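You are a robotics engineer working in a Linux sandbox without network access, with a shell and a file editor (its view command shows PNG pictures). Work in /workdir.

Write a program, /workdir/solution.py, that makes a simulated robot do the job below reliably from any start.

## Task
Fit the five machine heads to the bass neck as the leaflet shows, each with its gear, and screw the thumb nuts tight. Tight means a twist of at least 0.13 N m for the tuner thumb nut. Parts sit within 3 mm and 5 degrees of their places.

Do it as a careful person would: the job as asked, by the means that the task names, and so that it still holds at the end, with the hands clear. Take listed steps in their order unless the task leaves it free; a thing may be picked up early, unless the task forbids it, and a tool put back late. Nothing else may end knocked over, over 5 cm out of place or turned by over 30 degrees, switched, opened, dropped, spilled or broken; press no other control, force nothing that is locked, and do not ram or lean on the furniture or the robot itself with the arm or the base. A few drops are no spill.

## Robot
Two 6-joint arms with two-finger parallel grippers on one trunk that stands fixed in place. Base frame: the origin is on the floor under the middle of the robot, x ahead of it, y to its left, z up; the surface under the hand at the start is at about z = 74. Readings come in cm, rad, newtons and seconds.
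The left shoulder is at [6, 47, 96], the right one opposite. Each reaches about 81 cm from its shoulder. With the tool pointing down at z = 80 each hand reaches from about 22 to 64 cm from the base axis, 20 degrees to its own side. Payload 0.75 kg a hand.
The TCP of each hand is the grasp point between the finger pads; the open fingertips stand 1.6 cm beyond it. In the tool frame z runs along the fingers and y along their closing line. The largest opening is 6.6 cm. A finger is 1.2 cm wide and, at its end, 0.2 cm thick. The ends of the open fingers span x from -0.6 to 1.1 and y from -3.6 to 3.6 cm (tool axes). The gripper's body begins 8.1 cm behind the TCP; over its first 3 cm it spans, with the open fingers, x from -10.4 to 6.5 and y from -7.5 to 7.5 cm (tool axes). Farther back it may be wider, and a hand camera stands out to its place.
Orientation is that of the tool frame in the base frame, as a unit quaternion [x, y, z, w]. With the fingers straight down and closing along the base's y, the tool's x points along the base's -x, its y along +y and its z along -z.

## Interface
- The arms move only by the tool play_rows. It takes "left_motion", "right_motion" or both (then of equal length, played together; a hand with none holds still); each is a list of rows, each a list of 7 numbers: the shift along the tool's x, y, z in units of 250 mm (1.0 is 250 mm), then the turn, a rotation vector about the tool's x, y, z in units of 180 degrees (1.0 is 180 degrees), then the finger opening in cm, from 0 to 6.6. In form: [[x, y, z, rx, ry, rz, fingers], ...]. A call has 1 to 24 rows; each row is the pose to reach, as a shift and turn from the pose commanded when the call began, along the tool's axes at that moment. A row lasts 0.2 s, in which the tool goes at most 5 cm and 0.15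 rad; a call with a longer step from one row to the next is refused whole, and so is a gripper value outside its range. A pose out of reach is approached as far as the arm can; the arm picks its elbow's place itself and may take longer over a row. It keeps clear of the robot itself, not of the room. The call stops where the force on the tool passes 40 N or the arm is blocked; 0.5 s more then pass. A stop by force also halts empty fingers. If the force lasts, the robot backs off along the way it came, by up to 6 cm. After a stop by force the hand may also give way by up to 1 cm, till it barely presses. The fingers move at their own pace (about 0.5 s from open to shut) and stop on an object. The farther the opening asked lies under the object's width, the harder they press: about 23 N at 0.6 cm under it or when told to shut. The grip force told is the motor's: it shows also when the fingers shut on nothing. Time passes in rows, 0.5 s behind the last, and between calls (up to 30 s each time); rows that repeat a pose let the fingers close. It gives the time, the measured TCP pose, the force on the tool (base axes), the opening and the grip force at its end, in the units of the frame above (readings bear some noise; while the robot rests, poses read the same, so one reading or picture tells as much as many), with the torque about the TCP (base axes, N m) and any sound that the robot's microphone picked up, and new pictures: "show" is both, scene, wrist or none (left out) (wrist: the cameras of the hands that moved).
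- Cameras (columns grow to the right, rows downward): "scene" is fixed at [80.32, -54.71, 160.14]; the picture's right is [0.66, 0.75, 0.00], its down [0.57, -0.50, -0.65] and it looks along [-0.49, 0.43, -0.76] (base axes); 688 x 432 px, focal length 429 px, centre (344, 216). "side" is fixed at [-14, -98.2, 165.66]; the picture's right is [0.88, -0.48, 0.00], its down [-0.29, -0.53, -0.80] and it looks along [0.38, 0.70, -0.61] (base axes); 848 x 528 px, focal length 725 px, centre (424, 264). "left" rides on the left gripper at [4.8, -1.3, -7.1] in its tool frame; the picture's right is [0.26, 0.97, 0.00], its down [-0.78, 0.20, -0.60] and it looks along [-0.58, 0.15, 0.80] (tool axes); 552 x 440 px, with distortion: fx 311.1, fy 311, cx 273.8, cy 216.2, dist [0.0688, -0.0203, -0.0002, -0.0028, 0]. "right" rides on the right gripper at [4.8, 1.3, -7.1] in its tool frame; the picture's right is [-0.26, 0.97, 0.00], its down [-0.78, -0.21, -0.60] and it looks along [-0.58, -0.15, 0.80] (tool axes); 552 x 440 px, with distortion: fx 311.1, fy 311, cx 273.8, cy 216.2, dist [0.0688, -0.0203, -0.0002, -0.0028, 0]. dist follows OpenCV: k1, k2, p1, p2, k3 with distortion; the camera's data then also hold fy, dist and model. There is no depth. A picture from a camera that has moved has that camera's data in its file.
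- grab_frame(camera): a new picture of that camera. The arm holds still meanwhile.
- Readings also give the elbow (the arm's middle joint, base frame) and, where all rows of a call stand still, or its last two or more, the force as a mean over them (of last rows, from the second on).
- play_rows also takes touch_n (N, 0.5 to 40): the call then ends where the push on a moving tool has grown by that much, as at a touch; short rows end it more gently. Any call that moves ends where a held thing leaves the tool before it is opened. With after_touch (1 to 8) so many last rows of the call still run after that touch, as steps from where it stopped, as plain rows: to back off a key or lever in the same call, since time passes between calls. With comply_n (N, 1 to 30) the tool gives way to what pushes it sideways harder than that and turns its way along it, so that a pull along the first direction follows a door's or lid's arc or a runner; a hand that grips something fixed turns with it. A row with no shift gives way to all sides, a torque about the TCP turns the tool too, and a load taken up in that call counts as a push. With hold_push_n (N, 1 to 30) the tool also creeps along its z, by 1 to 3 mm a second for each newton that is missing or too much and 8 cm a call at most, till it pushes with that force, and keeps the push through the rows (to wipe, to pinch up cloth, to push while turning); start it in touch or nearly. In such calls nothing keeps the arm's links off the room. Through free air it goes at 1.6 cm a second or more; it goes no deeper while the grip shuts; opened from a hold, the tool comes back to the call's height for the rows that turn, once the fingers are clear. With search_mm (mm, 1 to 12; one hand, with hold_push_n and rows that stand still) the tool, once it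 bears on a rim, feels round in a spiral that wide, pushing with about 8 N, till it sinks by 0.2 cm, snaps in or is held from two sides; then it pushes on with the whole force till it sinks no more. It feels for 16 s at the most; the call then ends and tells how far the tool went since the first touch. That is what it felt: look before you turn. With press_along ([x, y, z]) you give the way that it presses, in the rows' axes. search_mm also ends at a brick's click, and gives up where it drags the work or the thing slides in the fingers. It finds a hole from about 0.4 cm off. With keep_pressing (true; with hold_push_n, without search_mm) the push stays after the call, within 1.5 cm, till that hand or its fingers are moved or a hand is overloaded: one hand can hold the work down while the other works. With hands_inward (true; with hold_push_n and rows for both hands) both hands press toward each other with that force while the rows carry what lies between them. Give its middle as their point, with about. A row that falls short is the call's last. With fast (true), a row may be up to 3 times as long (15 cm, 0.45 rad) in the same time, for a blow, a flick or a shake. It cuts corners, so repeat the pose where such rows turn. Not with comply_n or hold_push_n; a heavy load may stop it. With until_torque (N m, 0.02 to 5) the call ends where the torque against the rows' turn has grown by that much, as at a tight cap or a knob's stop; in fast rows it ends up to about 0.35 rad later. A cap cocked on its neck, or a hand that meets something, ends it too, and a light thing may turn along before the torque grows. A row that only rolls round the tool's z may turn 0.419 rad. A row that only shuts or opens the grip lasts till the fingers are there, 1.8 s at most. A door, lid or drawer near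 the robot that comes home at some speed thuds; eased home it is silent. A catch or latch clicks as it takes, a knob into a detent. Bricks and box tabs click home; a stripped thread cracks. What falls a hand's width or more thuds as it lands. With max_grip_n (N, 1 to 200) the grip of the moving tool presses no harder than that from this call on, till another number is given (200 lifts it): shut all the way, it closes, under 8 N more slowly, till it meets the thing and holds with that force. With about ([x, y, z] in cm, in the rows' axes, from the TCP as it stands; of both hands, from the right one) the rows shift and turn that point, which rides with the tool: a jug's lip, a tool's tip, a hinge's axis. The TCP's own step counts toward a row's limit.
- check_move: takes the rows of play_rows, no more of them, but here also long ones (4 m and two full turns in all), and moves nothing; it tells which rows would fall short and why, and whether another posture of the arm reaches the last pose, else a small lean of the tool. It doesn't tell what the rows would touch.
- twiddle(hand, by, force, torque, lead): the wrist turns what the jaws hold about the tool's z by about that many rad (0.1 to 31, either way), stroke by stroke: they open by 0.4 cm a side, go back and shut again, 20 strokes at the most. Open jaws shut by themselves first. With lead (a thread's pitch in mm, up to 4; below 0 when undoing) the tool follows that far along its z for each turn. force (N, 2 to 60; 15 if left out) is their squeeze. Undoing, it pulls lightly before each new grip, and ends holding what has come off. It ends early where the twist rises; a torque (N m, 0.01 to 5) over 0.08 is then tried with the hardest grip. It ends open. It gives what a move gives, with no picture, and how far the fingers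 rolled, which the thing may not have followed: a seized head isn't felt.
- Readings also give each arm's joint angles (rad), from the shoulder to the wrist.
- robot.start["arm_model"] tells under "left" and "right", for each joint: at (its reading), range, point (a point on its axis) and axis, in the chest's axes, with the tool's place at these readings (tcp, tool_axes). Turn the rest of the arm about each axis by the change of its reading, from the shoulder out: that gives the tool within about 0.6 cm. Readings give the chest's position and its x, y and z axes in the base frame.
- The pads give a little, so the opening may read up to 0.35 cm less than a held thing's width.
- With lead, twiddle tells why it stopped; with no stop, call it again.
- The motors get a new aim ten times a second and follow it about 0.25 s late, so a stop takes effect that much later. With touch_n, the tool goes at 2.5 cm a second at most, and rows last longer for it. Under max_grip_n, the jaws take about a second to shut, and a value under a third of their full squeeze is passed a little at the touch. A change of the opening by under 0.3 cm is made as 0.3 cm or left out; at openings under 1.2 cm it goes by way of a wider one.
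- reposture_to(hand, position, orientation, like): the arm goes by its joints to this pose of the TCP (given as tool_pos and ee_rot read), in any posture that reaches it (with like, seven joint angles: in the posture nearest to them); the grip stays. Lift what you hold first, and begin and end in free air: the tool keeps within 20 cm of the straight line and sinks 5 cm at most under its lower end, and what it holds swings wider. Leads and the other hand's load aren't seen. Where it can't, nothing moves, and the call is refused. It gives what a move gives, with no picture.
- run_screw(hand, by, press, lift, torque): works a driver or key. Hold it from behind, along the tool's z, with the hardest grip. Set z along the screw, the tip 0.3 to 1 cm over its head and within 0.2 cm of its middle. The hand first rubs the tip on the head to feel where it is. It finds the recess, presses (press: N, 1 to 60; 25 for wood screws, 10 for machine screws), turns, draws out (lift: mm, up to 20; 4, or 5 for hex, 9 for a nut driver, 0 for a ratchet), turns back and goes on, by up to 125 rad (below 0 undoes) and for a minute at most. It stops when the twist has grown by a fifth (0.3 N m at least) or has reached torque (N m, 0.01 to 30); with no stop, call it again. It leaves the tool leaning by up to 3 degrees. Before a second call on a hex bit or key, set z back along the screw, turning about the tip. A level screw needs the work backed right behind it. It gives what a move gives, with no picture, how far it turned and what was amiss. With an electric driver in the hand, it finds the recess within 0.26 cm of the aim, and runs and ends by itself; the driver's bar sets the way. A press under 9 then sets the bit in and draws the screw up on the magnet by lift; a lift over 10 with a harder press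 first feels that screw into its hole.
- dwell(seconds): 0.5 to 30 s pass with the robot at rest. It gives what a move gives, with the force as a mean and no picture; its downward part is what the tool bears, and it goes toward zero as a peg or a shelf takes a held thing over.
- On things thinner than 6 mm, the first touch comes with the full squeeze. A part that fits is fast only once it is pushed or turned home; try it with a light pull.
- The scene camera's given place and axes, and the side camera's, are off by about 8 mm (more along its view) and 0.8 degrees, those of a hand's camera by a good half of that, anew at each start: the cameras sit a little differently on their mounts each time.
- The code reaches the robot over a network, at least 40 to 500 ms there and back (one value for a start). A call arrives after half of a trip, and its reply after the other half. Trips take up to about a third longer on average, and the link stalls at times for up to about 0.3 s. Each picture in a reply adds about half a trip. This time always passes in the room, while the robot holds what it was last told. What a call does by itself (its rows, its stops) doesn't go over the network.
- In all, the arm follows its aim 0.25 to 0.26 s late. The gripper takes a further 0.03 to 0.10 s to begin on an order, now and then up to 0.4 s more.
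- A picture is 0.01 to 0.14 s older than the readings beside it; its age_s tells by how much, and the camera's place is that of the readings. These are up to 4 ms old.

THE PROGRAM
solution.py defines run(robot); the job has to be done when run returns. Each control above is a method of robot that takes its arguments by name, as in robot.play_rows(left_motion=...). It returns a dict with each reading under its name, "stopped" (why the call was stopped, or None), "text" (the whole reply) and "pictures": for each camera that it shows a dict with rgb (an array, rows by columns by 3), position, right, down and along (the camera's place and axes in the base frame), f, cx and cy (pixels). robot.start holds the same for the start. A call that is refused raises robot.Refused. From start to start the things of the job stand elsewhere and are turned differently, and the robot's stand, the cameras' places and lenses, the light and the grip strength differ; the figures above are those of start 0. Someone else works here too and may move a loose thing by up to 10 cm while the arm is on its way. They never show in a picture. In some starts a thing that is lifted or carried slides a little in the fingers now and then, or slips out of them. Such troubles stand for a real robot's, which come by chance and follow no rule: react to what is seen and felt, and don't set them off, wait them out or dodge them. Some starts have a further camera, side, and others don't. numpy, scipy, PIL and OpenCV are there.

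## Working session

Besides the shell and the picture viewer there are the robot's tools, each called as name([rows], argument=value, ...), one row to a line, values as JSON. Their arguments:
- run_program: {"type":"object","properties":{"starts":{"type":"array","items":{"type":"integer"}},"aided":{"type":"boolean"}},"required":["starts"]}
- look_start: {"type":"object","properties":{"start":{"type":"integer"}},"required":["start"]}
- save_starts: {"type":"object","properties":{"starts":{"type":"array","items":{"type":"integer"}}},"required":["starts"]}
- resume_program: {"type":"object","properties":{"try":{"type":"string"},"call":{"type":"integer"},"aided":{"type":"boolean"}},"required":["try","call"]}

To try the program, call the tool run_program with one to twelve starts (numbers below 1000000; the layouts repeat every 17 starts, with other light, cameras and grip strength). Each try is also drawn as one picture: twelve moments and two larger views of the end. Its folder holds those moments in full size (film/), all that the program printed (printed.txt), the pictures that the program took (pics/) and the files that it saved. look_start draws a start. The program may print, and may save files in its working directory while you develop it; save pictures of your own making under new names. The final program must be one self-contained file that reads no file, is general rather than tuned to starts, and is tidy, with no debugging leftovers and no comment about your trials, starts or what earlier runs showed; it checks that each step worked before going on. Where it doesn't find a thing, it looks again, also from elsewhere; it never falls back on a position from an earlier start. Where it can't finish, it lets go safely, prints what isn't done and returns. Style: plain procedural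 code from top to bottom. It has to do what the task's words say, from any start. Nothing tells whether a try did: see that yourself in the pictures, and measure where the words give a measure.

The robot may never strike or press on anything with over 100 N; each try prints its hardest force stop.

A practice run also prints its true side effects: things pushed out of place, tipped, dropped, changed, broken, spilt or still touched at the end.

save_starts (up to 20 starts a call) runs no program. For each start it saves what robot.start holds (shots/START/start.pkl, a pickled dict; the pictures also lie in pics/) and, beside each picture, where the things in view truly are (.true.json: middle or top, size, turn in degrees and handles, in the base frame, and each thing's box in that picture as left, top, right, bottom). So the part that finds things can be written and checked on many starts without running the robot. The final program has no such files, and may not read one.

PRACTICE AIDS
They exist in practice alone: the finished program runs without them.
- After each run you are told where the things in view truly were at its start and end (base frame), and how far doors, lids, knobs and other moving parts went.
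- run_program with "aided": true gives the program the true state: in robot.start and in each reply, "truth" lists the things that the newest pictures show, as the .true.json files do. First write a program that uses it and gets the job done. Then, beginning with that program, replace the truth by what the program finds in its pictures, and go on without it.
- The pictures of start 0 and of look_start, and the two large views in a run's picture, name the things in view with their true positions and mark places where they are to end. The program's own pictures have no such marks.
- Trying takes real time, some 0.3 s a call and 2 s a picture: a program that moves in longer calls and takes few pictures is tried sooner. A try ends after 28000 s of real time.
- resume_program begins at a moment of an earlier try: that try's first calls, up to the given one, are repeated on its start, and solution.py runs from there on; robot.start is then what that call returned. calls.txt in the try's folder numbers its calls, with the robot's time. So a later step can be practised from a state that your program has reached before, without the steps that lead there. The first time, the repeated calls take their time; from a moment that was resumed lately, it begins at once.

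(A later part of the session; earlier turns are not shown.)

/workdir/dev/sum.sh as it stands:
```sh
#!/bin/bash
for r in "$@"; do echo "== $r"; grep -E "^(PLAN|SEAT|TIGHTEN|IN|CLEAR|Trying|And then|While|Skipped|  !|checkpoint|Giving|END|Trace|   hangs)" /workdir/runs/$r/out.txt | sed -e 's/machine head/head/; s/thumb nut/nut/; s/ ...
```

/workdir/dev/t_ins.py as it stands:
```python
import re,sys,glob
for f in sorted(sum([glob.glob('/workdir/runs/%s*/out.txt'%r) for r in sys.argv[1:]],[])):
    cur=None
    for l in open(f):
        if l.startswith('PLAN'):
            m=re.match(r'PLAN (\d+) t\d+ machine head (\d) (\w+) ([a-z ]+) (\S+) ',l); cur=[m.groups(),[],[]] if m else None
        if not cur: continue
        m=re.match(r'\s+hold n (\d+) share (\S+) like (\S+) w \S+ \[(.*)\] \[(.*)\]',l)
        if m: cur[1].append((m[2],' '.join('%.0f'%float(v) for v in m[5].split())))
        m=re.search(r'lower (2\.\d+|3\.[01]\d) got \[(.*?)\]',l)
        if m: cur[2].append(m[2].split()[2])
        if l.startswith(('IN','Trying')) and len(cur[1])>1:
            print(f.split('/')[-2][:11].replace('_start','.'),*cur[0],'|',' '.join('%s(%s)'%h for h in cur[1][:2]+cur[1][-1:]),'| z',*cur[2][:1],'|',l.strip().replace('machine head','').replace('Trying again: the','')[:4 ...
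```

run_program(starts=[1,2,3,4,6,7,8,9,10,11,14,15])

```text
start 1: the program ran to its end; ended at 3172 s after 1374 calls; force stops 0; side effects: none; picture: runs/045_start1/film.png
truly, at the start (base frame, cm): machine head middle [49.2, 39.5, 75.8], turned 169.0 degrees; tuner gear middle [36.9, -16.0, 76.4], turned -90.0 degrees; machine head middle [43.4, 29.1, 76.3], turned 175.0 degrees; tuner gear middle [36.9, -21.6, 76.4], turned -90.0 degrees; machine head middle [34.1, 13.3, 76.5], turned 101.0 degrees; tuner gear middle [36.9, -27.2, 76.4], turned -90.0 degrees; machine head middle [40.0, 38.9, 77.6], turned -88.0 degrees; tuner gear middle [36.9, -32.8, 76.4], turned -90.0 degrees; machine head middle [28.9, 24.8, 76.5], turned -52.0 degrees; tuner gear middle [36.9, -38.4, 76.4], turned -90.0 degrees; tuner thumb nut middle [57.4, -7.6, 75.8], turned 101.0 degrees; tuner thumb nut middle [28.0, -19.4, 75.8], turned -179.0 degrees; tuner thumb nut middle [37.7, -11.6, 75.8], turned 51.0 degrees; tuner thumb nut middle [54.0, -12.9, 75.8], turned -73.0 degrees; tuner thumb nut middle [31.5, -45.9, 75.8], turned 30.0 degrees; bass neck middle [46.8, -25.9, 77.9], turned -90.0 degrees
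truly, at the end (base frame, cm): machine head middle [42.4, 2.0, 78.4], turned -93.0 degrees; tuner gear middle [49.3, 4.9, 79.7], turned 157.0 degrees; machine head middle [52.0, 0.0, 78.4], turned 87.0 degrees; tuner gear middle [49.3, -0.9, 79.7], turned -22.0 degrees; machine head middle [52.1, 5.8, 78.4], turned 87.0 degrees; tuner gear middle [45.1, -2.8, 79.7], turned 62.0 degrees; machine head middle [42.4, 7.9, 78.4], turned -94.0 degrees; tuner gear middle [45.2, 3.0, 79.7], turned 3.0 degrees; machine head middle [42.4, -3.7, 78.4], turned -93.0 degrees; tuner gear middle [45.2, 8.8, 79.7], turned -17.0 degrees; tuner thumb nut middle [49.3, 4.9, 80.6], turned -140.0 degrees; tuner thumb nut middle [45.2, 2.9, 80.6], turned -92.0 degrees; tuner thumb nut middle [49.3, -0.9, 80.6], turned 59.0 degrees; tuner thumb nut middle [45.2, -2.8, 80.6], turned 3.0 degrees; tuner thumb nut middle [45.2, 8.8, 80.6], turned -25.0 degrees; bass neck middle [46.9, -25.8, 77.9], turned -90.0 degrees
All five machine heads are on, each with its gear and a tight thumb nut.

start 2: the program ran to its end; ended at 1321 s after 570 calls; force stops 0; side effects: none; picture: runs/045_start2/film.png
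truly, at the start (base frame, cm): machine head middle [54.8, 42.5, 75.2], turned 97.0 degrees; tuner gear middle [41.9, -21.0, 76.4], turned -90.0 degrees; machine head middle [38.0, 14.0, 76.5], turned -95.0 degrees; tuner gear middle [41.9, -26.6, 76.4], turned -90.0 degrees; machine head middle [54.2, 17.0, 76.5], turned -10.0 degrees; tuner gear middle [41.9, -32.2, 76.4], turned -90.0 degrees; machine head middle [37.7, 37.5, 75.8], turned 79.0 degrees; tuner gear middle [41.9, -37.8, 76.4], turned -90.0 degrees; machine head middle [35.8, 6.5, 76.5], turned 160.0 degrees; tuner gear middle [41.9, -43.4, 76.4], turned -90.0 degrees; tuner thumb nut middle [47.5, -17.1, 75.8], turned -91.0 degrees; tuner thumb nut middle [29.7, -26.8, 74.5], turned 162.0 degrees; tuner thumb nut middle [60.1, -23.3, 75.8], turned 166.0 degrees; tuner thumb nut middle [42.5, -13.6, 75.8], turned -162.0 degrees; tuner thumb nut middle [47.7, -46.8, 75.8], turned 28.0 degrees; neck work board middle [48.1, -17.5, 76.3], turned -90.0 degrees
truly, at the end (base frame, cm): machine head middle [45.1, 42.8, 76.1], turned 83.0 degrees; tuner gear middle [41.9, -21.0, 76.4], turned -90.0 degrees; machine head middle [56.8, -4.9, 78.4], turned 90.0 degrees; tuner gear middle [41.9, -26.6, 76.4], turned -90.0 degrees; machine head middle [47.3, -9.0, 78.4], turned -90.0 degrees; tuner gear middle [41.9, -32.2, 76.4], turned -90.0 degrees; machine head middle [47.3, -3.1, 78.4], turned -91.0 degrees; tuner gear middle [41.9, -37.8, 76.4], turned -90.0 degrees; machine head middle [56.9, 1.0, 78.4], turned 90.0 degrees; tuner gear middle [41.9, -43.4, 76.4], turned -90.0 degrees; tuner thumb nut middle [47.5, -17.1, 75.8], turned -91.0 degrees; tuner thumb nut middle [29.7, -26.8, 74.5],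 turned 162.0 degrees; tuner thumb nut middle [60.1, -23.3, 75.8], turned 166.0 degrees; tuner thumb nut middle [42.5, -13.6, 75.8], turned -162.0 degrees; tuner thumb nut middle [47.7, -46.8, 75.8], turned 28.0 degrees; bass neck middle [51.8, -30.9, 77.9], turned -90.0 degrees
Giving up: a machine head can't be fitted
Not done at hole 1: no gear, thumb nut
Not done at hole 2: no gear, thumb nut
Not done at hole 3: no gear, thumb nut
Not done at hole 4: no gear, thumb nut
Not done at hole 5: no machine head, gear, thumb nut

start 3: the program ran to its end; ended at 2813 s after 1290 calls; force stops 0; side effects: none; picture: runs/045_start3/film.png
truly, at the start (base frame, cm): machine head middle [60.0, 33.4, 75.1], turned -103.0 degrees; tuner gear middle [41.9, -26.0, 76.4], turned -90.0 degrees; machine head middle [57.4, 18.2, 77.9], turned -90.0 degrees; tuner gear middle [41.9, -31.6, 76.4], turned -90.0 degrees; machine head middle [57.4, 11.0, 77.9], turned -90.0 degrees; tuner gear middle [41.9, -37.2, 76.4], turned -90.0 degrees; machine head middle [39.3, 35.9, 75.2], turned 49.0 degrees; tuner gear middle [41.9, -42.8, 76.4], turned -90.0 degrees; machine head middle [35.9, -10.2, 76.5], turned -151.0 degrees; tuner gear middle [41.9, -48.4, 76.4], turned -90.0 degrees; tuner thumb nut middle [59.7, -29.1, 75.8], turned -138.0 degrees; tuner thumb nut middle [47.6, -28.2, 75.8], turned 107.0 degrees; tuner thumb nut middle [42.2, -17.8, 75.8], turned -64.0 degrees; tuner thumb nut middle [35.7, -45.7, 75.8], turned 98.0 degrees; tuner thumb nut middle [29.5, -39.0, 74.5], turned 41.0 degrees; neck work board middle [48.1, -22.5, 76.3], turned -90.0 degrees
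truly, at the end (base frame, cm): machine head middle [47.4, -7.9, 78.4], turned -93.0 degrees; tuner gear middle [54.3, -5.1, 79.7], turned -9.0 degrees; machine head middle [47.4, -13.7, 78.4], turned -93.0 degrees; tuner gear middle [54.3, -10.8, 79.7], turned -92.0 degrees; machine head middle [57.0, -9.9, 78.4], turned 87.0 degrees; tuner gear middle [50.2, -1.2, 79.7], turned 74.0 degrees; machine head middle [47.5, -2.1, 78.4], turned -94.0 degrees; tuner gear middle [50.2, -12.8, 79.7], turned -25.0 degrees; machine head middle [57.1, -4.1, 78.4], turned 87.0 degrees; tuner gear middle [50.2, -7.0, 79.7], turned 53.0 degrees; tuner thumb nut middle [50.2, -12.8, 80.6], turned -179.0 degrees; tuner thumb nut middle [54.3, -10.8, 80.6], turned 117.0 degrees; tuner thumb nut middle [54.3, -5.0, 80.6], turned -145.0 degrees; tuner thumb nut middle [50.2, -1.2, 80.6], turned 177.0 degrees; tuner thumb nut middle [50.2, -7.0, 80.6], turned -107.0 degrees; bass neck middle [51.9, -35.8, 77.9], turned -90.0 degrees
All five machine heads are on, each with its gear and a tight thumb nut.

start 4: the program ran to its end; ended at 4068 s after 1500 calls; force stops 2, the hardest at 40 N; side effects: none; picture: runs/045_start4/film.png
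truly, at the start (base frame, cm): machine head middle [56.4, 47.1, 75.0], turned -118.0 degrees; tuner gear middle [41.9, -11.0, 76.4], turned -90.0 degrees; machine head middle [57.3, 33.3, 77.6], turned 83.0 degrees; tuner gear middle [41.9, -16.6, 76.4], turned -90.0 degrees; machine head middle [34.0, 12.4, 76.5], turned 88.0 degrees; tuner gear middle [41.9, -22.2, 76.4], turned -90.0 degrees; machine head middle [33.0, 41.9, 75.8], turned -131.0 degrees; tuner gear middle [41.9, -27.8, 76.4], turned -90.0 degrees; machine head middle [34.0, 30.3, 76.5], turned 102.0 degrees; tuner gear middle [41.9, -33.4, 76.4], turned -90.0 degrees; tuner thumb nut middle [40.9, -5.1, 75.8], turned -99.0 degrees; tuner thumb nut middle [47.7, -14.9, 75.8], turned 33.0 degrees; tuner thumb nut middle [35.8, -27.0, 75.8], turned 139.0 degrees; tuner thumb nut middle [34.3, 1.0, 75.8], turned -166.0 degrees; tuner thumb nut middle [41.9, -37.7, 75.8], turned 153.0 degrees; bass neck middle [51.8, -20.9, 77.9], turned -90.0 degrees
truly, at the end (base frame, cm): machine head middle [47.4, 6.9, 78.4], turned -93.0 degrees; tuner gear middle [54.3, 3.9, 79.7], turned -100.0 degrees; machine head middle [57.0, 10.7, 78.4], turned 87.0 degrees; tuner gear middle [50.1, 2.0, 79.7], turned -55.0 degrees; machine head middle [57.0, 4.9, 78.4], turned 87.0 degrees; tuner gear middle [54.3, 9.8, 79.7], turned -104.0 degrees; machine head middle [47.4, 1.1, 78.4], turned -93.0 degrees; tuner gear middle [50.2, 7.8, 79.7], turned -44.0 degrees; machine head middle [47.4, 12.7, 78.4], turned -93.0 degrees; tuner gear middle [50.2, 13.6, 79.7], turned -25.0 degrees; tuner thumb nut middle [54.3, 9.8, 80.6], turned -123.0 degrees; tuner thumb nut middle [54.3, 4.0, 80.6], turned 47.0 degrees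; tuner thumb nut middle [50.1, 2.0, 80.6], turned -94.0 degrees; tuner thumb nut middle [50.1, 13.6, 80.6], turned 154.0 degrees; tuner thumb nut middle [50.1, 7.8, 80.6], turned -78.0 degrees; bass neck middle [51.9, -21.0, 77.9], turned -90.0 degrees
All five machine heads are on, each with its gear and a tight thumb nut.

start 6: the program ran to its end; ended at 3467 s after 1436 calls; force stops 0; side effects: none; picture: runs/045_start6/film.png
truly, at the start (base frame, cm): machine head middle [59.8, 35.4, 77.5], turned -56.0 degrees; tuner gear middle [41.9, -21.0, 76.4], turned -90.0 degrees; machine head middle [50.9, 22.4, 76.5], turned 179.0 degrees; tuner gear middle [41.9, -26.6, 76.4], turned -90.0 degrees; machine head middle [33.5, 11.0, 76.5], turned 128.0 degrees; tuner gear middle [41.9, -32.2, 76.4], turned -90.0 degrees; machine head middle [40.1, 39.3, 75.1], turned -129.0 degrees; tuner gear middle [41.9, -37.8, 76.4], turned -90.0 degrees; machine head middle [37.8, 24.3, 76.5], turned -122.0 degrees; tuner gear middle [41.9, -43.4, 76.4], turned -90.0 degrees; tuner thumb nut middle [40.9, -11.9, 75.8], turned 49.0 degrees; tuner thumb nut middle [57.0, -24.4, 75.8], turned 122.0 degrees; tuner thumb nut middle [56.0, -20.6, 75.8], turned -19.0 degrees; tuner thumb nut middle [29.9, -38.2, 74.5], turned 15.0 degrees; tuner thumb nut middle [36.1, -48.1, 75.8], turned 105.0 degrees; neck work board middle [48.1, -17.5, 76.3], turned -90.0 degrees
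truly, at the end (base frame, cm): machine head middle [47.4, -8.9, 78.4], turned -92.0 degrees; tuner gear middle [54.4, -0.1, 79.7], turned 116.0 degrees; machine head middle [57.1, -5.0, 78.4], turned 87.0 degrees; tuner gear middle [54.3, -5.9, 79.7], turned -4.0 degrees; machine head middle [57.1, 0.9, 78.4], turned 87.0 degrees; tuner gear middle [50.2, -7.9, 79.7], turned 137.0 degrees; machine head middle [47.5, -3.0, 78.4], turned -93.0 degrees; tuner gear middle [50.2, -2.1, 79.7], turned 51.0 degrees; machine head middle [47.5, 2.8, 78.4], turned -93.0 degrees; tuner gear middle [50.3, 3.7, 79.7], turned -72.0 degrees; tuner thumb nut middle [54.3, -0.1, 80.6], turned -6.0 degrees; tuner thumb nut middle [50.2, -7.9, 80.6], turned 77.0 degrees; tuner thumb nut middle [54.3, -5.9, 80.6], turned 81.0 degrees; tuner thumb nut middle [50.2, -2.1, 80.6], turned 41.0 degrees; tuner thumb nut middle [50.2, 3.7, 80.6], turned -125.0 degrees; bass neck middle [51.9, -30.9, 77.9], turned -90.0 degrees
All five machine heads are on, each with its gear and a tight thumb nut.

start 7: the program ran to its end; ended at 3626 s after 1430 calls; force stops 0; side effects: none; picture: runs/045_start7/film.png
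truly, at the start (base frame, cm): machine head middle [56.5, 40.7, 75.7], turned -108.0 degrees; tuner gear middle [46.9, -16.0, 76.4], turned -90.0 degrees; machine head middle [62.4, 28.2, 77.9], turned -90.0 degrees; tuner gear middle [46.9, -21.6, 76.4], turned -90.0 degrees; machine head middle [65.1, 18.8, 77.8], turned 95.0 degrees; tuner gear middle [46.9, -27.2, 76.4], turned -90.0 degrees; machine head middle [46.3, 37.3, 77.6], turned 58.0 degrees; tuner gear middle [46.9, -32.8, 76.4], turned -90.0 degrees; machine head middle [35.2, 25.8, 75.8], turned 147.0 degrees; tuner gear middle [46.9, -38.4, 76.4], turned -90.0 degrees; tuner thumb nut middle [49.5, -9.4, 75.8], turned 64.0 degrees; tuner thumb nut middle [52.1, -19.7, 75.8], turned 111.0 degrees; tuner thumb nut middle [53.4, -29.5, 75.8], turned 171.0 degrees; tuner thumb nut middle [51.2, -5.8, 75.8], turned -107.0 degrees; tuner thumb nut middle [48.2, -46.1, 75.8], turned 124.0 degrees; bass neck middle [56.8, -25.9, 77.9], turned -90.0 degrees
truly, at the end (base frame, cm): machine head middle [52.5, 1.9, 78.4], turned -93.0 degrees; tuner gear middle [59.3, 4.8, 79.7], turned -48.0 degrees; machine head middle [62.1, -0.1, 78.4], turned 87.0 degrees; tuner gear middle [59.4, -1.0, 79.7], turned 29.0 degrees; machine head middle [62.1, 5.7, 78.4], turned 87.0 degrees; tuner gear middle [55.2, -2.9, 79.7], turned 37.0 degrees; machine head middle [52.5, 7.8, 78.4], turned -94.0 degrees; tuner gear middle [55.3, 2.9, 79.7], turned 23.0 degrees; machine head middle [52.5, -3.9, 78.4], turned -93.0 degrees; tuner gear middle [55.3, 8.6, 79.7], turned -1.0 degrees; tuner thumb nut middle [59.4, 4.8, 80.6], turned 141.0 degrees; tuner thumb nut middle [59.3, -1.0, 80.6], turned 177.0 degrees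; tuner thumb nut middle [55.2, 2.8, 80.6], turned -179.0 degrees; tuner thumb nut middle [55.2, -3.0, 80.6], turned 176.0 degrees; tuner thumb nut middle [55.3, 8.6, 80.6], turned 120.0 degrees; bass neck middle [56.9, -25.9, 77.9], turned -90.0 degrees
All five machine heads are on, each with its gear and a tight thumb nut.

start 8: the program ran to its end; ended at 3222 s after 1462 calls; force stops 0; side effects: none; picture: runs/045_start8/film.png
truly, at the start (base frame, cm): machine head middle [56.5, 33.3, 75.5], turned -19.0 degrees; tuner gear middle [41.9, -21.0, 76.4], turned -90.0 degrees; machine head middle [57.4, 23.3, 77.9], turned -90.0 degrees; tuner gear middle [41.9, -26.6, 76.4], turned -90.0 degrees; machine head middle [33.4, 3.2, 75.7], turned 56.0 degrees; tuner gear middle [41.9, -32.2, 76.4], turned -90.0 degrees; machine head middle [39.9, 35.9, 75.8], turned 171.0 degrees; tuner gear middle [41.9, -37.8, 76.4], turned -90.0 degrees; machine head middle [38.8, 19.5, 76.3], turned -22.0 degrees; tuner gear middle [41.9, -43.4, 76.4], turned -90.0 degrees; tuner thumb nut middle [45.1, -7.1, 75.8], turned 87.0 degrees; tuner thumb nut middle [38.5, -13.2, 75.8], turned 59.0 degrees; tuner thumb nut middle [58.9, -17.8, 75.8], turned 148.0 degrees; tuner thumb nut middle [33.0, -6.6, 75.8], turned 35.0 degrees; tuner thumb nut middle [42.9, -48.7, 75.8], turned 35.0 degrees; neck work board middle [48.1, -17.5, 76.3], turned -90.0 degrees
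truly, at the end (base frame, cm): machine head middle [47.5, -3.1, 78.4], turned -93.0 degrees; tuner gear middle [54.3, -0.2, 79.7], turned -178.0 degrees; machine head middle [47.4, -8.9, 78.4], turned -93.0 degrees; tuner gear middle [54.3, -6.1, 79.7], turned -103.0 degrees; machine head middle [57.1, 0.7, 78.4], turned 87.0 degrees; tuner gear middle [50.2, -8.0, 79.7], turned 52.0 degrees; machine head middle [47.5, 2.7, 78.4], turned -93.0 degrees; tuner gear middle [50.3, -2.2, 79.7], turned 133.0 degrees; machine head middle [57.0, -5.1, 78.4], turned 87.0 degrees; tuner gear middle [50.2, 3.6, 79.7], turned 56.0 degrees; tuner thumb nut middle [50.2, -8.0, 80.6], turned -166.0 degrees; tuner thumb nut middle [54.3, -6.0, 80.6], turned -66.0 degrees; tuner thumb nut middle [54.3, -0.2, 80.6], turned -180.0 degrees; tuner thumb nut middle [50.2, -2.2, 80.6], turned 174.0 degrees; tuner thumb nut middle [50.2, 3.6, 80.6], turned 3.0 degrees; bass neck middle [51.9, -31.0, 77.9], turned -90.0 degrees
All five machine heads are on, each with its gear and a tight thumb nut.

start 9: the program ran to its end; ended at 3314 s after 1422 calls; force stops 0; side effects: none; picture: runs/045_start9/film.png
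truly, at the start (base frame, cm): machine head middle [62.2, 44.7, 75.2], turned 29.0 degrees; tuner gear middle [41.9, -16.0, 76.4], turned -90.0 degrees; machine head middle [57.4, 28.2, 77.9], turned -90.0 degrees; tuner gear middle [41.9, -21.6, 76.4], turned -90.0 degrees; machine head middle [57.4, 21.0, 77.9], turned -90.0 degrees; tuner gear middle [41.9, -27.2, 76.4], turned -90.0 degrees; machine head middle [44.0, 46.0, 75.2], turned 58.0 degrees; tuner gear middle [41.9, -32.8, 76.4], turned -90.0 degrees; machine head middle [40.8, 21.9, 76.5], turned -149.0 degrees; tuner gear middle [41.9, -38.4, 76.4], turned -90.0 degrees; tuner thumb nut middle [59.9, -5.3, 75.8], turned -117.0 degrees; tuner thumb nut middle [43.1, -10.2, 75.8], turned -81.0 degrees; tuner thumb nut middle [41.3, -2.0, 75.8], turned 147.0 degrees; tuner thumb nut middle [56.3, -27.4, 75.8], turned -75.0 degrees; tuner thumb nut middle [37.8, -45.0, 75.8], turned 66.0 degrees; neck work board middle [48.1, -12.5, 76.3], turned -90.0 degrees
truly, at the end (base frame, cm): machine head middle [47.3, 2.1, 78.4], turned -93.0 degrees; tuner gear middle [54.1, 4.9, 79.7], turned -53.0 degrees; machine head middle [47.3, -3.7, 78.4], turned -93.0 degrees; tuner gear middle [54.1, -0.8, 79.7], turned 162.0 degrees; machine head middle [56.9, 5.9, 78.4], turned 87.0 degrees; tuner gear middle [50.0, -2.8, 79.7], turned 140.0 degrees; machine head middle [47.3, 7.9, 78.4], turned -93.0 degrees; tuner gear middle [50.0, 3.0, 79.7], turned 136.0 degrees; machine head middle [56.9, 0.1, 78.4], turned 87.0 degrees; tuner gear middle [50.0, 8.8, 79.7], turned 78.0 degrees; tuner thumb nut middle [54.1, -0.8, 80.6], turned -134.0 degrees; tuner thumb nut middle [50.0, -2.8, 80.6], turned -161.0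 degrees; tuner thumb nut middle [54.1, 5.0, 80.6], turned 93.0 degrees; tuner thumb nut middle [50.0, 3.0, 80.6], turned 162.0 degrees; tuner thumb nut middle [50.0, 8.8, 80.6], turned -123.0 degrees; bass neck middle [51.8, -25.8, 77.9], turned -90.0 degrees
All five machine heads are on, each with its gear and a tight thumb nut.

start 10: the program ran to its end; ended at 3190 s after 1350 calls; force stops 0; side effects: none; picture: runs/045_start10/film.png
truly, at the start (base frame, cm): machine head middle [57.6, 49.7, 75.2], turned 123.0 degrees; tuner gear middle [41.9, -11.0, 76.4], turned -90.0 degrees; machine head middle [34.9, 31.3, 76.5], turned -54.0 degrees; tuner gear middle [41.9, -16.6, 76.4], turned -90.0 degrees; machine head middle [56.2, 23.7, 77.6], turned 95.0 degrees; tuner gear middle [41.9, -22.2, 76.4], turned -90.0 degrees; machine head middle [45.7, 49.6, 75.2], turned 148.0 degrees; tuner gear middle [41.9, -27.8, 76.4], turned -90.0 degrees; machine head middle [32.5, 10.7, 75.8], turned -126.0 degrees; tuner gear middle [41.9, -33.4, 76.4], turned -90.0 degrees; tuner thumb nut middle [29.6, -4.5, 74.5], turned 60.0 degrees; tuner thumb nut middle [29.9, 2.6, 74.8], turned -94.0 degrees; tuner thumb nut middle [31.9, -20.9, 75.8], turned 47.0 degrees; tuner thumb nut middle [59.0, -6.9, 75.8], turned -168.0 degrees; tuner thumb nut middle [32.1, -40.3, 75.8], turned -61.0 degrees; bass neck middle [51.8, -20.9, 77.9], turned -90.0 degrees
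truly, at the end (base frame, cm): machine head middle [47.4, 6.9, 78.4], turned -93.0 degrees; tuner gear middle [54.3, 9.8, 79.7], turned -116.0 degrees; machine head middle [47.4, 1.1, 78.4], turned -93.0 degrees; tuner gear middle [54.3, 4.0, 79.7], turned 37.0 degrees; machine head middle [57.1, 10.7, 78.4], turned 87.0 degrees; tuner gear middle [50.2, 2.0, 79.7], turned 22.0 degrees; machine head middle [47.4, 12.7, 78.4], turned -94.0 degrees; tuner gear middle [50.1, 7.8, 79.7], turned -145.0 degrees; machine head middle [57.0, 4.9, 78.4], turned 87.0 degrees; tuner gear middle [50.2, 13.6, 79.7], turned -127.0 degrees; tuner thumb nut middle [54.3, 4.0, 80.6], turned 7.0 degrees; tuner thumb nut middle [50.2, 13.6, 80.6], turned 149.0 degrees; tuner thumb nut middle [50.2, 2.0, 80.6], turned 150.0 degrees; tuner thumb nut middle [54.3, 9.8, 80.6], turned 140.0 degrees; tuner thumb nut middle [50.2, 7.8, 80.6], turned -134.0 degrees; bass neck middle [51.9, -21.0, 77.9], turned -90.0 degrees
All five machine heads are on, each with its gear and a tight thumb nut.

start 11: the program ran to its end; ended at 3092 s after 1292 calls; force stops 0; side effects: none; picture: runs/045_start11/film.png
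truly, at the start (base frame, cm): machine head middle [58.3, 38.5, 75.0], turned -142.0 degrees; tuner gear middle [41.9, -21.0, 76.4], turned -90.0 degrees; machine head middle [56.2, 20.6, 76.5], turned 131.0 degrees; tuner gear middle [41.9, -26.6, 76.4], turned -90.0 degrees; machine head middle [36.1, 2.8, 76.5], turned 42.0 degrees; tuner gear middle [41.9, -32.2, 76.4], turned -90.0 degrees; machine head middle [48.7, 37.5, 75.8], turned 164.0 degrees; tuner gear middle [41.9, -37.8, 76.4], turned -90.0 degrees; machine head middle [35.4, 15.2, 76.5], turned 176.0 degrees; tuner gear middle [41.9, -43.4, 76.4], turned -90.0 degrees; tuner thumb nut middle [41.1, -11.7, 75.8], turned 43.0 degrees; tuner thumb nut middle [46.5, -29.1, 75.8], turned 78.0 degrees; tuner thumb nut middle [58.3, -18.1, 75.8], turned 56.0 degrees; tuner thumb nut middle [31.9, -24.1, 75.8], turned 167.0 degrees; tuner thumb nut middle [45.7, -42.8, 75.8], turned -156.0 degrees; bass neck middle [51.8, -30.9, 77.9], turned -90.0 degrees
truly, at the end (base frame, cm): machine head middle [47.5, 3.0, 78.4], turned -93.0 degrees; tuner gear middle [54.4, 0.0, 79.7], turned -119.0 degrees; machine head middle [57.1, -4.9, 78.4], turned 87.0 degrees; tuner gear middle [54.4, -5.8, 79.7], turned -25.0 degrees; machine head middle [57.1, 0.9, 78.4], turned 87.0 degrees; tuner gear middle [50.2, -7.8, 79.7], turned -13.0 degrees; machine head middle [47.5, -2.9, 78.4], turned -93.0 degrees; tuner gear middle [50.3, -2.0, 79.7], turned -136.0 degrees; machine head middle [47.5, -8.7, 78.4], turned -93.0 degrees; tuner gear middle [50.3, 3.8, 79.7], turned 23.0 degrees; tuner thumb nut middle [54.4, 0.0, 80.6], turned 93.0 degrees; tuner thumb nut middle [50.2, -7.8, 80.6], turned 131.0 degrees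; tuner thumb nut middle [54.3, -5.8, 80.6], turned 82.0 degrees; tuner thumb nut middle [50.2, -2.0, 80.6], turned -133.0 degrees; tuner thumb nut middle [50.3, 3.9, 80.6], turned -173.0 degrees; bass neck middle [51.9, -30.8, 77.9], turned -90.0 degrees
All five machine heads are on, each with its gear and a tight thumb nut.

start 14: the program ran to its end; ended at 2935 s after 1286 calls; force stops 0; side effects: none; picture: runs/045_start14/film.png
truly, at the start (base frame, cm): machine head middle [31.0, 34.3, 75.8], turned -95.0 degrees; tuner gear middle [41.9, -16.0, 76.4], turned -90.0 degrees; machine head middle [61.6, 26.3, 77.6], turned -114.0 degrees; tuner gear middle [41.9, -21.6, 76.4], turned -90.0 degrees; machine head middle [37.1, 13.2, 76.5], turned -155.0 degrees; tuner gear middle [41.9, -27.2, 76.4], turned -90.0 degrees; machine head middle [43.9, 39.9, 77.2], turned -84.0 degrees; tuner gear middle [41.9, -32.8, 76.4], turned -90.0 degrees; machine head middle [46.9, 25.5, 77.6], turned 177.0 degrees; tuner gear middle [41.9, -38.4, 76.4], turned -90.0 degrees; tuner thumb nut middle [59.1, -7.3, 75.8], turned -16.0 degrees; tuner thumb nut middle [29.7, -14.2, 74.5], turned 38.0 degrees; tuner thumb nut middle [45.7, -16.1, 75.8], turned -14.0 degrees; tuner thumb nut middle [34.4, -11.9, 75.8], turned -94.0 degrees; tuner thumb nut middle [31.6, -39.9, 75.8], turned -153.0 degrees; neck work board middle [48.1, -12.5, 76.3], turned -90.0 degrees
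truly, at the end (base frame, cm): machine head middle [47.4, 1.8, 78.4], turned -93.0 degrees; tuner gear middle [54.3, 4.7, 79.7], turned -12.0 degrees; machine head middle [47.4, -4.0, 78.4], turned -93.0 degrees; tuner gear middle [54.2, -1.1, 79.7], turned 144.0 degrees; machine head middle [57.0, 5.6, 78.4], turned 87.0 degrees; tuner gear middle [50.1, -3.1, 79.7], turned 51.0 degrees; machine head middle [47.4, 7.6, 78.4], turned -94.0 degrees; tuner gear middle [50.1, 2.7, 79.7], turned 29.0 degrees; machine head middle [57.0, -0.2, 78.4], turned 87.0 degrees; tuner gear middle [50.2, 8.5, 79.7], turned 75.0 degrees; tuner thumb nut middle [54.2, 4.7, 80.6], turned -109.0 degrees; tuner thumb nut middle [50.1, 2.7, 80.6], turned 57.0 degrees; tuner thumb nut middle [54.2, -1.1, 80.6], turned 41.0 degrees; tuner thumb nut middle [50.1, -3.1, 80.6], turned 95.0 degrees; tuner thumb nut middle [50.1, 8.5, 80.6], turned 118.0 degrees; bass neck middle [51.8, -26.1, 77.9], turned -90.0 degrees
All five machine heads are on, each with its gear and a tight thumb nut.

start 15: the program ran to its end; ended at 2916 s after 1296 calls; force stops 0; side effects: none; picture: runs/045_start15/film.png
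truly, at the start (base frame, cm): machine head middle [55.8, 39.9, 75.2], turned 127.0 degrees; tuner gear middle [41.9, -21.0, 76.4], turned -90.0 degrees; machine head middle [50.3, 25.5, 76.5], turned 13.0 degrees; tuner gear middle [41.9, -26.6, 76.4], turned -90.0 degrees; machine head middle [52.3, 13.0, 76.5], turned -124.0 degrees; tuner gear middle [41.9, -32.2, 76.4], turned -90.0 degrees; machine head middle [44.9, 40.4, 75.2], turned 39.0 degrees; tuner gear middle [41.9, -37.8, 76.4], turned -90.0 degrees; machine head middle [35.5, 14.8, 76.5], turned -112.0 degrees; tuner gear middle [41.9, -43.4, 76.4], turned -90.0 degrees; tuner thumb nut middle [38.1, -12.7, 75.8], turned -115.0 degrees; tuner thumb nut middle [43.2, -10.9, 75.8], turned -131.0 degrees; tuner thumb nut middle [30.3, -37.0, 74.9], turned -136.0 degrees; tuner thumb nut middle [36.5, -40.0, 75.8], turned 8.0 degrees; tuner thumb nut middle [47.4, -48.5, 75.8], turned -2.0 degrees; neck work board middle [48.1, -17.5, 76.3], turned -90.0 degrees
truly, at the end (base frame, cm): machine head middle [47.5, -2.9, 78.4], turned -93.0 degrees; tuner gear middle [54.4, 0.0, 79.7], turned 133.0 degrees; machine head middle [47.4, -8.6, 78.4], turned -93.0 degrees; tuner gear middle [54.3, -5.8, 79.7], turned 139.0 degrees; machine head middle [57.1, 0.9, 78.4], turned 87.0 degrees; tuner gear middle [50.2, -7.7, 79.7], turned -104.0 degrees; machine head middle [47.5, 2.8, 78.4], turned -90.0 degrees; tuner gear middle [50.2, -2.0, 79.7], turned -130.0 degrees; machine head middle [57.1, -4.9, 78.4], turned 87.0 degrees; tuner gear middle [50.2, 3.9, 79.7], turned -89.0 degrees; tuner thumb nut middle [54.3, -5.8, 80.6], turned 131.0 degrees; tuner thumb nut middle [54.3, 0.0, 80.6], turned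 -129.0 degrees; tuner thumb nut middle [30.6, -37.1, 74.8], turned -90.0 degrees; tuner thumb nut middle [50.2, -7.8, 80.6], turned 160.0 degrees; tuner thumb nut middle [50.2, -2.0, 80.6], turned 24.0 degrees; bass neck middle [51.9, -30.8, 77.9], turned -90.0 degrees
Giving up: a thumb nut can't be fitted
Not done at hole 5: no thumb nut
```

```bash
cd /workdir; head -18 runs/045_start2/out.txt | cut -c1-60; dev/sum.sh 045_start2 | cut -c1-130; dev/sum.sh 045_start15 | tail -42 | cut -c1-130
```

```text
machine head [-11.9  55.3  76. ] 0.9
machine head [ 5.3 60.3 75.6] 0.89
machine head [-8.9 31.  77. ] 0.86
machine head [-13.2  23.   77.1] 0.85
machine head [ 6.7 35.7 76.9] 0.81
gear [ -6.2 -25.9  76.4] 0.93
gear [ -6.2 -20.3  76.4] 0.91
gear [12.5 34.1 79.2] 0.56
gear [11.3 42.1 79.3] 0.57
gear [  5.7 -44.1  79.7] 0.52
thumb nut [-18.4  -9.3  74.5] 0.81
thumb nut [11.9 -5.8 75.8] 0.79
thumb nut [ -0.4 -29.3  75.8] 0.77
thumb nut [-5.6  3.9 75.9] 0.73
thumb nut [-0.6  0.4 75.9] 0.68
checkpoint over call 69 clock 132.6
CLEAR? [-5.6  3.9 75.9] 6.173518168339776e-08 6.173518168339
CLEAR? [-0.6  0.4 75.9] 0.3467221939690549 0.346722193969054
== 045_start2
checkpoint over call 69 clock 132.6
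CLEAR? [-5.6 3.9 75.9] 6.173518168339776e-08 6.173518168339776e-08
CLEAR? [-0.6 0.4 75.9] 0.3467221939690549 0.3467221939690549
PLAN 75 t177 head 0 right plate 41 [-12.9 21.3 77.7] tilt 57 [ 6.1 17.4 79.6] 0.79 q 0.89
IN head after 0 [ 0.03 -0.12 2.76]
SEAT head 0 [ 0.1 -0.02 0.05] [0.9 0.1 0.4] q 0.86
PLAN 109 t248 head 1 left plate 35 [-7.4 31.6 77.7] tilt 57 [-11.7 14.4 77.5] 1.54 q 0.81
PLAN 137 t316 head 1 right plate 28 [-11.5 14.3 77.7] tilt 56 [ 6.1 11.6 79.6] 0.45 q 0.86
 ! 148 play_rows right joints allow a turn about the tool's z of: [1.222, -4.712] | stopped in row 4 (right hand): the held thing 
Trying again: the right hand was stopped: stopped in row 4 (right hand): the held thing left the tool; the commanded pose is now t
PLAN 161 t366 head 1 right plate 28 [-9.6 13. 77.7] tilt 56 [ 6.1 11.6 79.6] 0.45 q 0.80
IN head after 0 [ 0.01 -0.07 2.63]
SEAT head 1 [ 0.02 -0.06 -0.03] [ 0.4 -0.5 0.6] q 0.88
PLAN 197 t438 head 2 left plate 50 [ 6.2 37.3 77.6] tilt 57 [-7.7 27. 77.5] 2.14 q 0.77
PLAN 222 t498 head 2 right plate 0 [-7.5 26.6 77.7] tilt 57 [ 1.9 9.6 79.6] 0.83 q 0.82
IN head after 0 [-0.08 -0.05 2.46]
SEAT head 2 [-0.08 -0. 0.02] [-0.1 -0.4 -0.1] q 0.91
PLAN 261 t589 head 3 left plate 46 [-13.2 54.5 76.7] tilt 78 [ 1.9 15.5 79.6] 1.41 q 0.81
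 ! 271 play_rows left joints allow a turn about the tool's z of: [0.524, -5.411] | stopped in row 9 (left hand): the held thing le
Trying again: the left hand was stopped: stopped in row 9 (left hand): the held thing left the tool; the commanded pose is now the
PLAN 285 t648 head 3 left plate 46 [-13.3 54.5 76.7] tilt 79 [ 1.9 15.5 79.6] 2.09 q 0.82
IN head after 7 [-0.05 0.11 2.59]
SEAT head 3 [-0.11 0.04 0.11] [ 0.2 -0.5 -0.6] q 0.90
PLAN 366 t776 head 4 left plate 20 [ 4. 59.4 76.3] tilt 57 [ 1.9 21.2 79.6] 0.4 q 0.84
 ! 377 play_rows left joints allow a turn about the tool's z of: [1.745, -4.363] | stopped in row 6 (left hand): the held thing le
Trying again: the left hand was stopped: stopped in row 6 (left hand): the held thing left the tool; the commanded pose is now the
Trying again: no hand can get hold of the head
Trying again: no hand can get hold of the head
Trying again: no hand can get hold of the head
Skipped a view: the right hand's camera can't get a view
Skipped a view: the left hand's camera can't get a view
Trying again: no hand can get hold of the head
Trying again: no hand can get hold of the head
Trying again: no hand can get hold of the head
Skipped a view: the left hand's camera can't get a view
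Trying again: no hand can get hold of the head
Trying again: no hand can get hold of the head
Trying again: no hand can get hold of the head
Skipped a view: the left hand's camera can't get a view
Trying again: no hand can get hold of the head
Trying again: no hand can get hold of the head
Trying again: no hand can get hold of the head
Skipped a view: the left hand's camera can't get a view
Trying again: no hand can get hold of the head
Giving up: a head can't be fitted
END 570 1321.1 cpu 208.775050704
SEAT nut 1 [-0.08 0.12 0.51] [0.9 4.6 0.5] q 0.72
TIGHTEN 715 t1472 1 right lean -28 half 0.79 cost 0.13
SEAT nut 1 [-0.03 0.07 0.07] [-1.6 -1.4 0.4] q 0.85
checkpoint nut1 call 805 clock 1715.9
PLAN 811 t1729 nut 2 right rim -10 [-11.4 -22.6 75.4] tilt 0 [ 1.9 9.6 80.6] 0.03 q 0.90
 hangs? down 0.81 up 0.78 by 0.72
IN nut after 0 [-0.02 0.04 -0.12]
SEAT nut 2 [0.11 0.04 0.44] [-1.5 2.7 -0.2] q 0.81
TIGHTEN 853 t1810 2 right lean -10 half 0.79 cost 0.02
SEAT nut 2 [0.16 0.08 0.05] [ 0.1 0.5 -0.8] q 0.81
checkpoint nut2 call 942 clock 2048.4
Trying again: no hand can get hold of the nut
PLAN 954 t2075 nut 3 right rim -20 [ -0.5 -31. 75.4] tilt 0 [ 1.8 15.4 80.6] 1 q 0.83
 hangs? down 0.74 up 0.67 by 0.76
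IN nut after 0 [ 0.04 0.04 -0.09]
SEAT nut 3 [0.27 0.08 0.45] [ 1.1 1.7 -0.4] q 0.82
TIGHTEN 996 t2155 3 right lean -28 half 0.79 cost 0.12
SEAT nut 3 [0.28 0.1 0.02] [0.6 0.9 0.2] q 0.81
checkpoint nut3 call 1085 clock 2393.2
Trying again: no hand can get hold of the nut
Trying again: no hand can get hold of the nut
Skipped a view: the right hand's camera can't get a view
Skipped a view: the left hand's camera can't get a view
Trying again: no hand can get hold of the nut
Trying again: no hand can get hold of the nut
Trying again: no hand can get hold of the nut
Skipped a view: the right hand's camera can't get a view
Skipped a view: the left hand's camera can't get a view
Trying again: no hand can get hold of the nut
Trying again: no hand can get hold of the nut
Trying again: no hand can get hold of the nut
Skipped a view: the right hand's camera can't get a view
Trying again: no nut lies where one was seen
Skipped a view: the left hand's camera can't get a view
Trying again: no hand can get hold of the nut
Trying again: no hand can get hold of the nut
Trying again: no hand can get hold of the nut
Skipped a view: the right hand's camera can't get a view
Trying again: no hand can get hold of the nut
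Trying again: no hand can get hold of the nut
Giving up: a nut can't be fitted
END 1296 2916.4 cpu 244.553395329
```

```bash
cd /workdir && for s in 1 3 4 6 7 8 9 10 11 14 15; do echo "== $s"; grep -E "^(Trying|And then|While|Skipped|  !|Giving|Trace)" runs/045_start$s/out.txt | sed -e 's/machine head/head/; s/thumb nut/nut/; s/Trying again: //; s/the commanded.*//' | cut -c1-150 | uniq -c | head -30; done; python3 dev/t_ins.py 045 | awk -F'|' '{print $NF}' | sed 's/\[.*//' | sort | uniq -c
```

```text
== 1
      1   ! 208 play_rows left joints allow a turn about the tool's z of: [5.934, 0.0] | stopped in row 7 (left hand): the held thing left the tool; 
      1 the left hand was stopped: stopped in row 7 (left hand): the held thing left the tool; 
      1 no head lies where one was seen
== 3
      1 Skipped a view: the right hand's camera can't get a view
== 4
      1 no head lies where one was seen
      3 Skipped a view: the left hand's camera can't get a view
      1 no head lies where one was seen
      1   ! 428 play_rows left joints allow a turn about the tool's z of: [5.76, -0.349] | stops so far: 1, the hardest at 40 N | stopped in row 5 (left hand)
      1 the left hand was stopped: stopped in row 5 (left hand): the force on the tool passed its limit at 40 N (the readings are from after the stop); 
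      1   ! 430 play_rows left joints allow a turn about the tool's z of: [5.76, -0.349] | stops so far: 2, the hardest at 40 N | stopped in row 7 (left hand)
      1 the gear no longer lies where it was seen
      1 no gear lies where one was seen
      1   ! 1001 play_rows left joints allow a turn about the tool's z of: [2.269, -3.84] | stops so far: 2, the hardest at 40 N | stopped in row 4 (left hand
      1 the left hand was stopped: stopped in row 4 (left hand): the held thing left the tool; 
      1 no nut lies where one was seen
      1 Skipped a view: the left hand's camera can't get a view
== 6
      2 the head sits too crooked in the fingers
      1 the head has slipped in the fingers
      1   ! 819 play_rows left joints allow a turn about the tool's z of: [2.094, -3.84] | stopped in row 3 (left hand): the held thing left the tool; 
      1 the left hand was stopped: stopped in row 3 (left hand): the held thing left the tool; 
== 7
      1 no head lies where one was seen
      1   ! 759 play_rows left joints allow a turn about the tool's z of: [2.618, -3.491] | stopped in row 4 (left hand): the held thing left the tool; 
      1 the left hand was stopped: stopped in row 4 (left hand): the held thing left the tool; 
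      1   ! 1136 play_rows right joints allow a turn about the tool's z of: [2.094, -4.014] | stopped in row 8 (right hand): the held thing left the tool; 
      1 the right hand was stopped: stopped in row 8 (right hand): the held thing left the tool; 
      1   ! 1226 play_rows left joints allow a turn about the tool's z of: [2.269, -3.84] | stopped in row 4 (left hand): the held thing left the tool; 
      1 the left hand was stopped: stopped in row 4 (left hand): the held thing left the tool; 
== 8
      1 the head doesn't sit right
      1   ! 791 play_rows left joints allow a turn about the tool's z of: [2.094, -3.84] | stopped in row 4 (left hand): the held thing left the tool; 
      1 the left hand was stopped: stopped in row 4 (left hand): the held thing left the tool; 
      1   ! 1124 play_rows right joints allow a turn about the tool's z of: [2.269, -3.84] | stopped in row 5 (right hand): the held thing left the tool; 
      1 the right hand was stopped: stopped in row 5 (right hand): the held thing left the tool; 
== 9
      2 no head lies where one was seen
== 10
      2 no head lies where one was seen
      1   ! 462 play_rows right joints allow a turn about the tool's z of: [3.316, -2.618] | stopped in row 6 (right hand): the held thing left the tool; 
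      1 the right hand was stopped: stopped in row 6 (right hand): the held thing left the tool; 
      1 no nut lies where one was seen
      1 Skipped a view: the right hand's camera can't get a view
      1 no nut lies where one was seen
== 11
      1   ! 657 play_rows right joints allow a turn about the tool's z of: [2.094, -4.014] | stopped in row 4 (right hand): the held thing left the tool; 
      1 the right hand was stopped: stopped in row 4 (right hand): the held thing left the tool; 
== 14
      1 no head lies where one was seen
      1   ! 766 play_rows right joints allow a turn about the tool's z of: [2.094, -4.014] | stopped in row 4 (right hand): the held thing left the tool; 
      1 the right hand was stopped: stopped in row 4 (right hand): the held thing left the tool; 
      1   ! 806 play_rows left joints allow a turn about the tool's z of: [2.094, -4.014] | stopped in row 4 (left hand): the held thing left the tool; 
      1 the left hand was stopped: stopped in row 4 (left hand): the held thing left the tool; 
== 15
      2 no head lies where one was seen
      3 no hand can get hold of the nut
      1 Skipped a view: the right hand's camera can't get a view
      1 Skipped a view: the left hand's camera can't get a view
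      3 no hand can get hold of the nut
      1 Skipped a view: the right hand's camera can't get a view
      1 Skipped a view: the left hand's camera can't get a view
      3 no hand can get hold of the nut
      1 Skipped a view: the right hand's camera can't get a view
      1 no nut lies where one was seen
      1 Skipped a view: the left hand's camera can't get a view
      3 no hand can get hold of the nut
      1 Skipped a view: the right hand's camera can't get a view
      2 no hand can get hold of the nut
      1 Giving up: a nut can't be fitted
      1    has slipped in the fingers
      2    sits too crooked in the fingers
     36  IN  after 0 
     11  IN  after 1 
      7  IN  after 2 
      2  IN  after 3 
      1  IN  after 5 
      1  IN  after 6 
      2  IN  after 7 
```

```bash
cd /workdir && for p in "6 819" "7 759" "7 1136" "8 791" "11 657" "14 766"; do set -- $p; echo "== $1"; grep -B5 -A3 -E "^  ! $2 " runs/045_start$1/out.txt | sed -e 's/ M \[[^]]*\]//; s/  */ /g' | cut -c1-130; done
```

```text
== 6
 stroke 814 grip a -0.15 Mz 0.15 w 1.58 g 33 F [-12.1 8.7 2.8] at [-0.14 -0.17 -0.03] 
 stroke 815 grip a -0.44 Mz 0.36 w 1.58 g 33 F [-14.1 8.3 4. ] at [-0.23 -0.2 -0.04] 
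 firm 0
 stroke 817 grip a 0.15 Mz 0.27 w 1.58 g 33 F [ 9.7 -13.8 -5.4] at [-0.02 -0.13 0.08] 
 stroke 818 grip a -0.15 Mz 0.12 w 1.40 g 33 F [-5. 2.4 2.9] at [ 0.05 -0.38 0.41] 
 ! 819 play_rows left joints allow a turn about the tool's z of: [2.094, -3.84] | stopped in row 3 (left hand): the held thing lef
Trying again: the left hand was stopped: stopped in row 3 (left hand): the held thing left the tool; the commanded pose is now the
SEAT thumb nut 0 [-0.11 0.09 0.14] [1.3 0.1 0.3] q 0.74
TIGHTEN 825 t1788 0 left lean -35.0 half 0.52 cost 0.62
== 7
 stroke 754 grip a 0.15 Mz 0.20 w 1.68 g 30 F [ 12. -11.8 -4.6] at [ 0.02 -0.09 -0.04] 
 stroke 755 grip a -0.15 Mz 0.06 w 1.64 g 30 F [-13.5 7.9 4. ] at [-0.16 -0.15 -0.07] 
 stroke 756 grip a -0.44 Mz 0.28 w 1.59 g 30 F [-16. 8. 4.6] at [-0.21 -0.23 -0.06] 
 firm 1
 stroke 758 grip a 0.15 Mz 0.20 w 1.62 g 30 F [ 15.5 -13.7 -6.6] at [ 0.2 -0.1 0.04] 
 ! 759 play_rows left joints allow a turn about the tool's z of: [2.618, -3.491] | stopped in row 4 (left hand): the held thing le
Trying again: the left hand was stopped: stopped in row 4 (left hand): the held thing left the tool; the commanded pose is now the
SEAT thumb nut 0 [-0.03 0.08 0.02] [ 3.5 -1.2 -0.2] q 0.79
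TIGHTEN 766 t1775 0 left lean -35.0 half 0.52 cost 0.63
== 7
1131 t2800 r lower 0.54 got [-0.17 0.04 0.69] at [ 1.7 15.18 83.31] F [-5. -5. 1.8] w 1.66 g 30 
1132 t2801 r lower 0.44 got [-0.13 0.05 0.4 ] at [ 1.74 15.19 83.02] F [-10.9 -11.8 2.3] w 1.66 g 30 
1133 t2803 r lower -0.16 got [0.07 0.06 0.07] at [ 1.94 15.19 82.69] F [-8.2 -7.8 5.6] w 1.59 g 30 
1134 t2804 r lower -0.43 got [0.07 0.07 0.06] at [ 1.95 15.19 82.68] F [-11.2 -10.9 7.9] w 1.59 g 30 
IN thumb nut after 0 [0.07 0.07 0.06]
 ! 1136 play_rows right joints allow a turn about the tool's z of: [2.094, -4.014] | stopped in row 8 (right hand): the held thing
Trying again: the right hand was stopped: stopped in row 8 (right hand): the held thing left the tool; the commanded pose is now t
TIGHTEN 1147 t2837 3 left lean -35.0 half 0.79 cost 0.27
 stud q 0.79 [0. 0.05 0.12]
== 8
 stroke 786 grip a -0.15 Mz 0.24 w 1.57 g 33 F [-10.6 7.2 2. ] at [-0.07 -0.13 0.07] 
 stroke 787 grip a -0.44 Mz 0.31 w 1.58 g 32 F [-13.7 7.9 4.3] at [-0.14 -0.2 0.05] 
 firm 0
 stroke 789 grip a 0.15 Mz 0.26 w 1.62 g 33 F [ 9.9 -14.2 -4.7] at [ 0.09 -0.16 0.18] 
 stroke 790 grip a -0.15 Mz 0.20 w 1.48 g 33 F [-9.5 7.9 4.1] at [ 0.1 -0.34 0.3 ] 
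 ! 791 play_rows left joints allow a turn about the tool's z of: [2.094, -3.84] | stopped in row 4 (left hand): the held thing lef
Trying again: the left hand was stopped: stopped in row 4 (left hand): the held thing left the tool; the commanded pose is now the
SEAT thumb nut 0 [0.07 0.1 0.29] [ 1.7 -1. -0. ] q 0.75
TIGHTEN 797 t1617 0 right lean -41.0 half 0.79 cost 0.56
== 11
 stroke 652 grip a -0.15 Mz 0.15 w 1.59 g 31 F [-8.1 -9.4 2.7] at [-0.14 0.06 0.04] 
 stroke 653 grip a -0.44 Mz 0.30 w 1.61 g 31 F [-10.3 -13.5 5.3] at [-0.06 0.01 0.01] 
 firm 0
 stroke 655 grip a 0.15 Mz 0.27 w 1.64 g 31 F [13.2 10.5 -5.4] at [0.01 0.28 0.13] 
 stroke 656 grip a -0.15 Mz 0.15 w 1.56 g 31 F [-6.2 -8.3 1.7] at [0.17 0.19 0.24] 
 ! 657 play_rows right joints allow a turn about the tool's z of: [2.094, -4.014] | stopped in row 4 (right hand): the held thing 
Trying again: the right hand was stopped: stopped in row 4 (right hand): the held thing left the tool; the commanded pose is now t
SEAT thumb nut 0 [-0. 0.05 0.02] [ 0.6 -0.8 0.4] q 0.77
TIGHTEN 663 t1448 0 left lean -41.0 half 0.79 cost 0.54
== 14
 stroke 761 grip a -0.15 Mz 0.10 w 1.68 g 27 F [-6.9 -7.8 2.4] at [0.11 0.03 0.05] 
 stroke 762 grip a -0.44 Mz 0.19 w 1.58 g 27 F [ -8.2 -12.8 3.6] at [0.16 0.01 0.06] 
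 firm 2
 stroke 764 grip a 0.15 Mz 0.31 w 1.64 g 27 F [13.7 9.7 -5. ] at [0.11 0.17 0.06] 
 stroke 765 grip a -0.15 Mz 0.18 w 1.57 g 27 F [-5. -7.3 1.5] at [0.3 0.18 0.22] 
 ! 766 play_rows right joints allow a turn about the tool's z of: [2.094, -4.014] | stopped in row 4 (right hand): the held thing 
Trying again: the right hand was stopped: stopped in row 4 (right hand): the held thing left the tool; the commanded pose is now t
SEAT thumb nut 1 [-0.08 -0.16 -0.02] [-0.5 -0.8 0. ] q 0.73
TIGHTEN 772 t1675 1 left lean -41.0 half 0.79 cost 0.55
```

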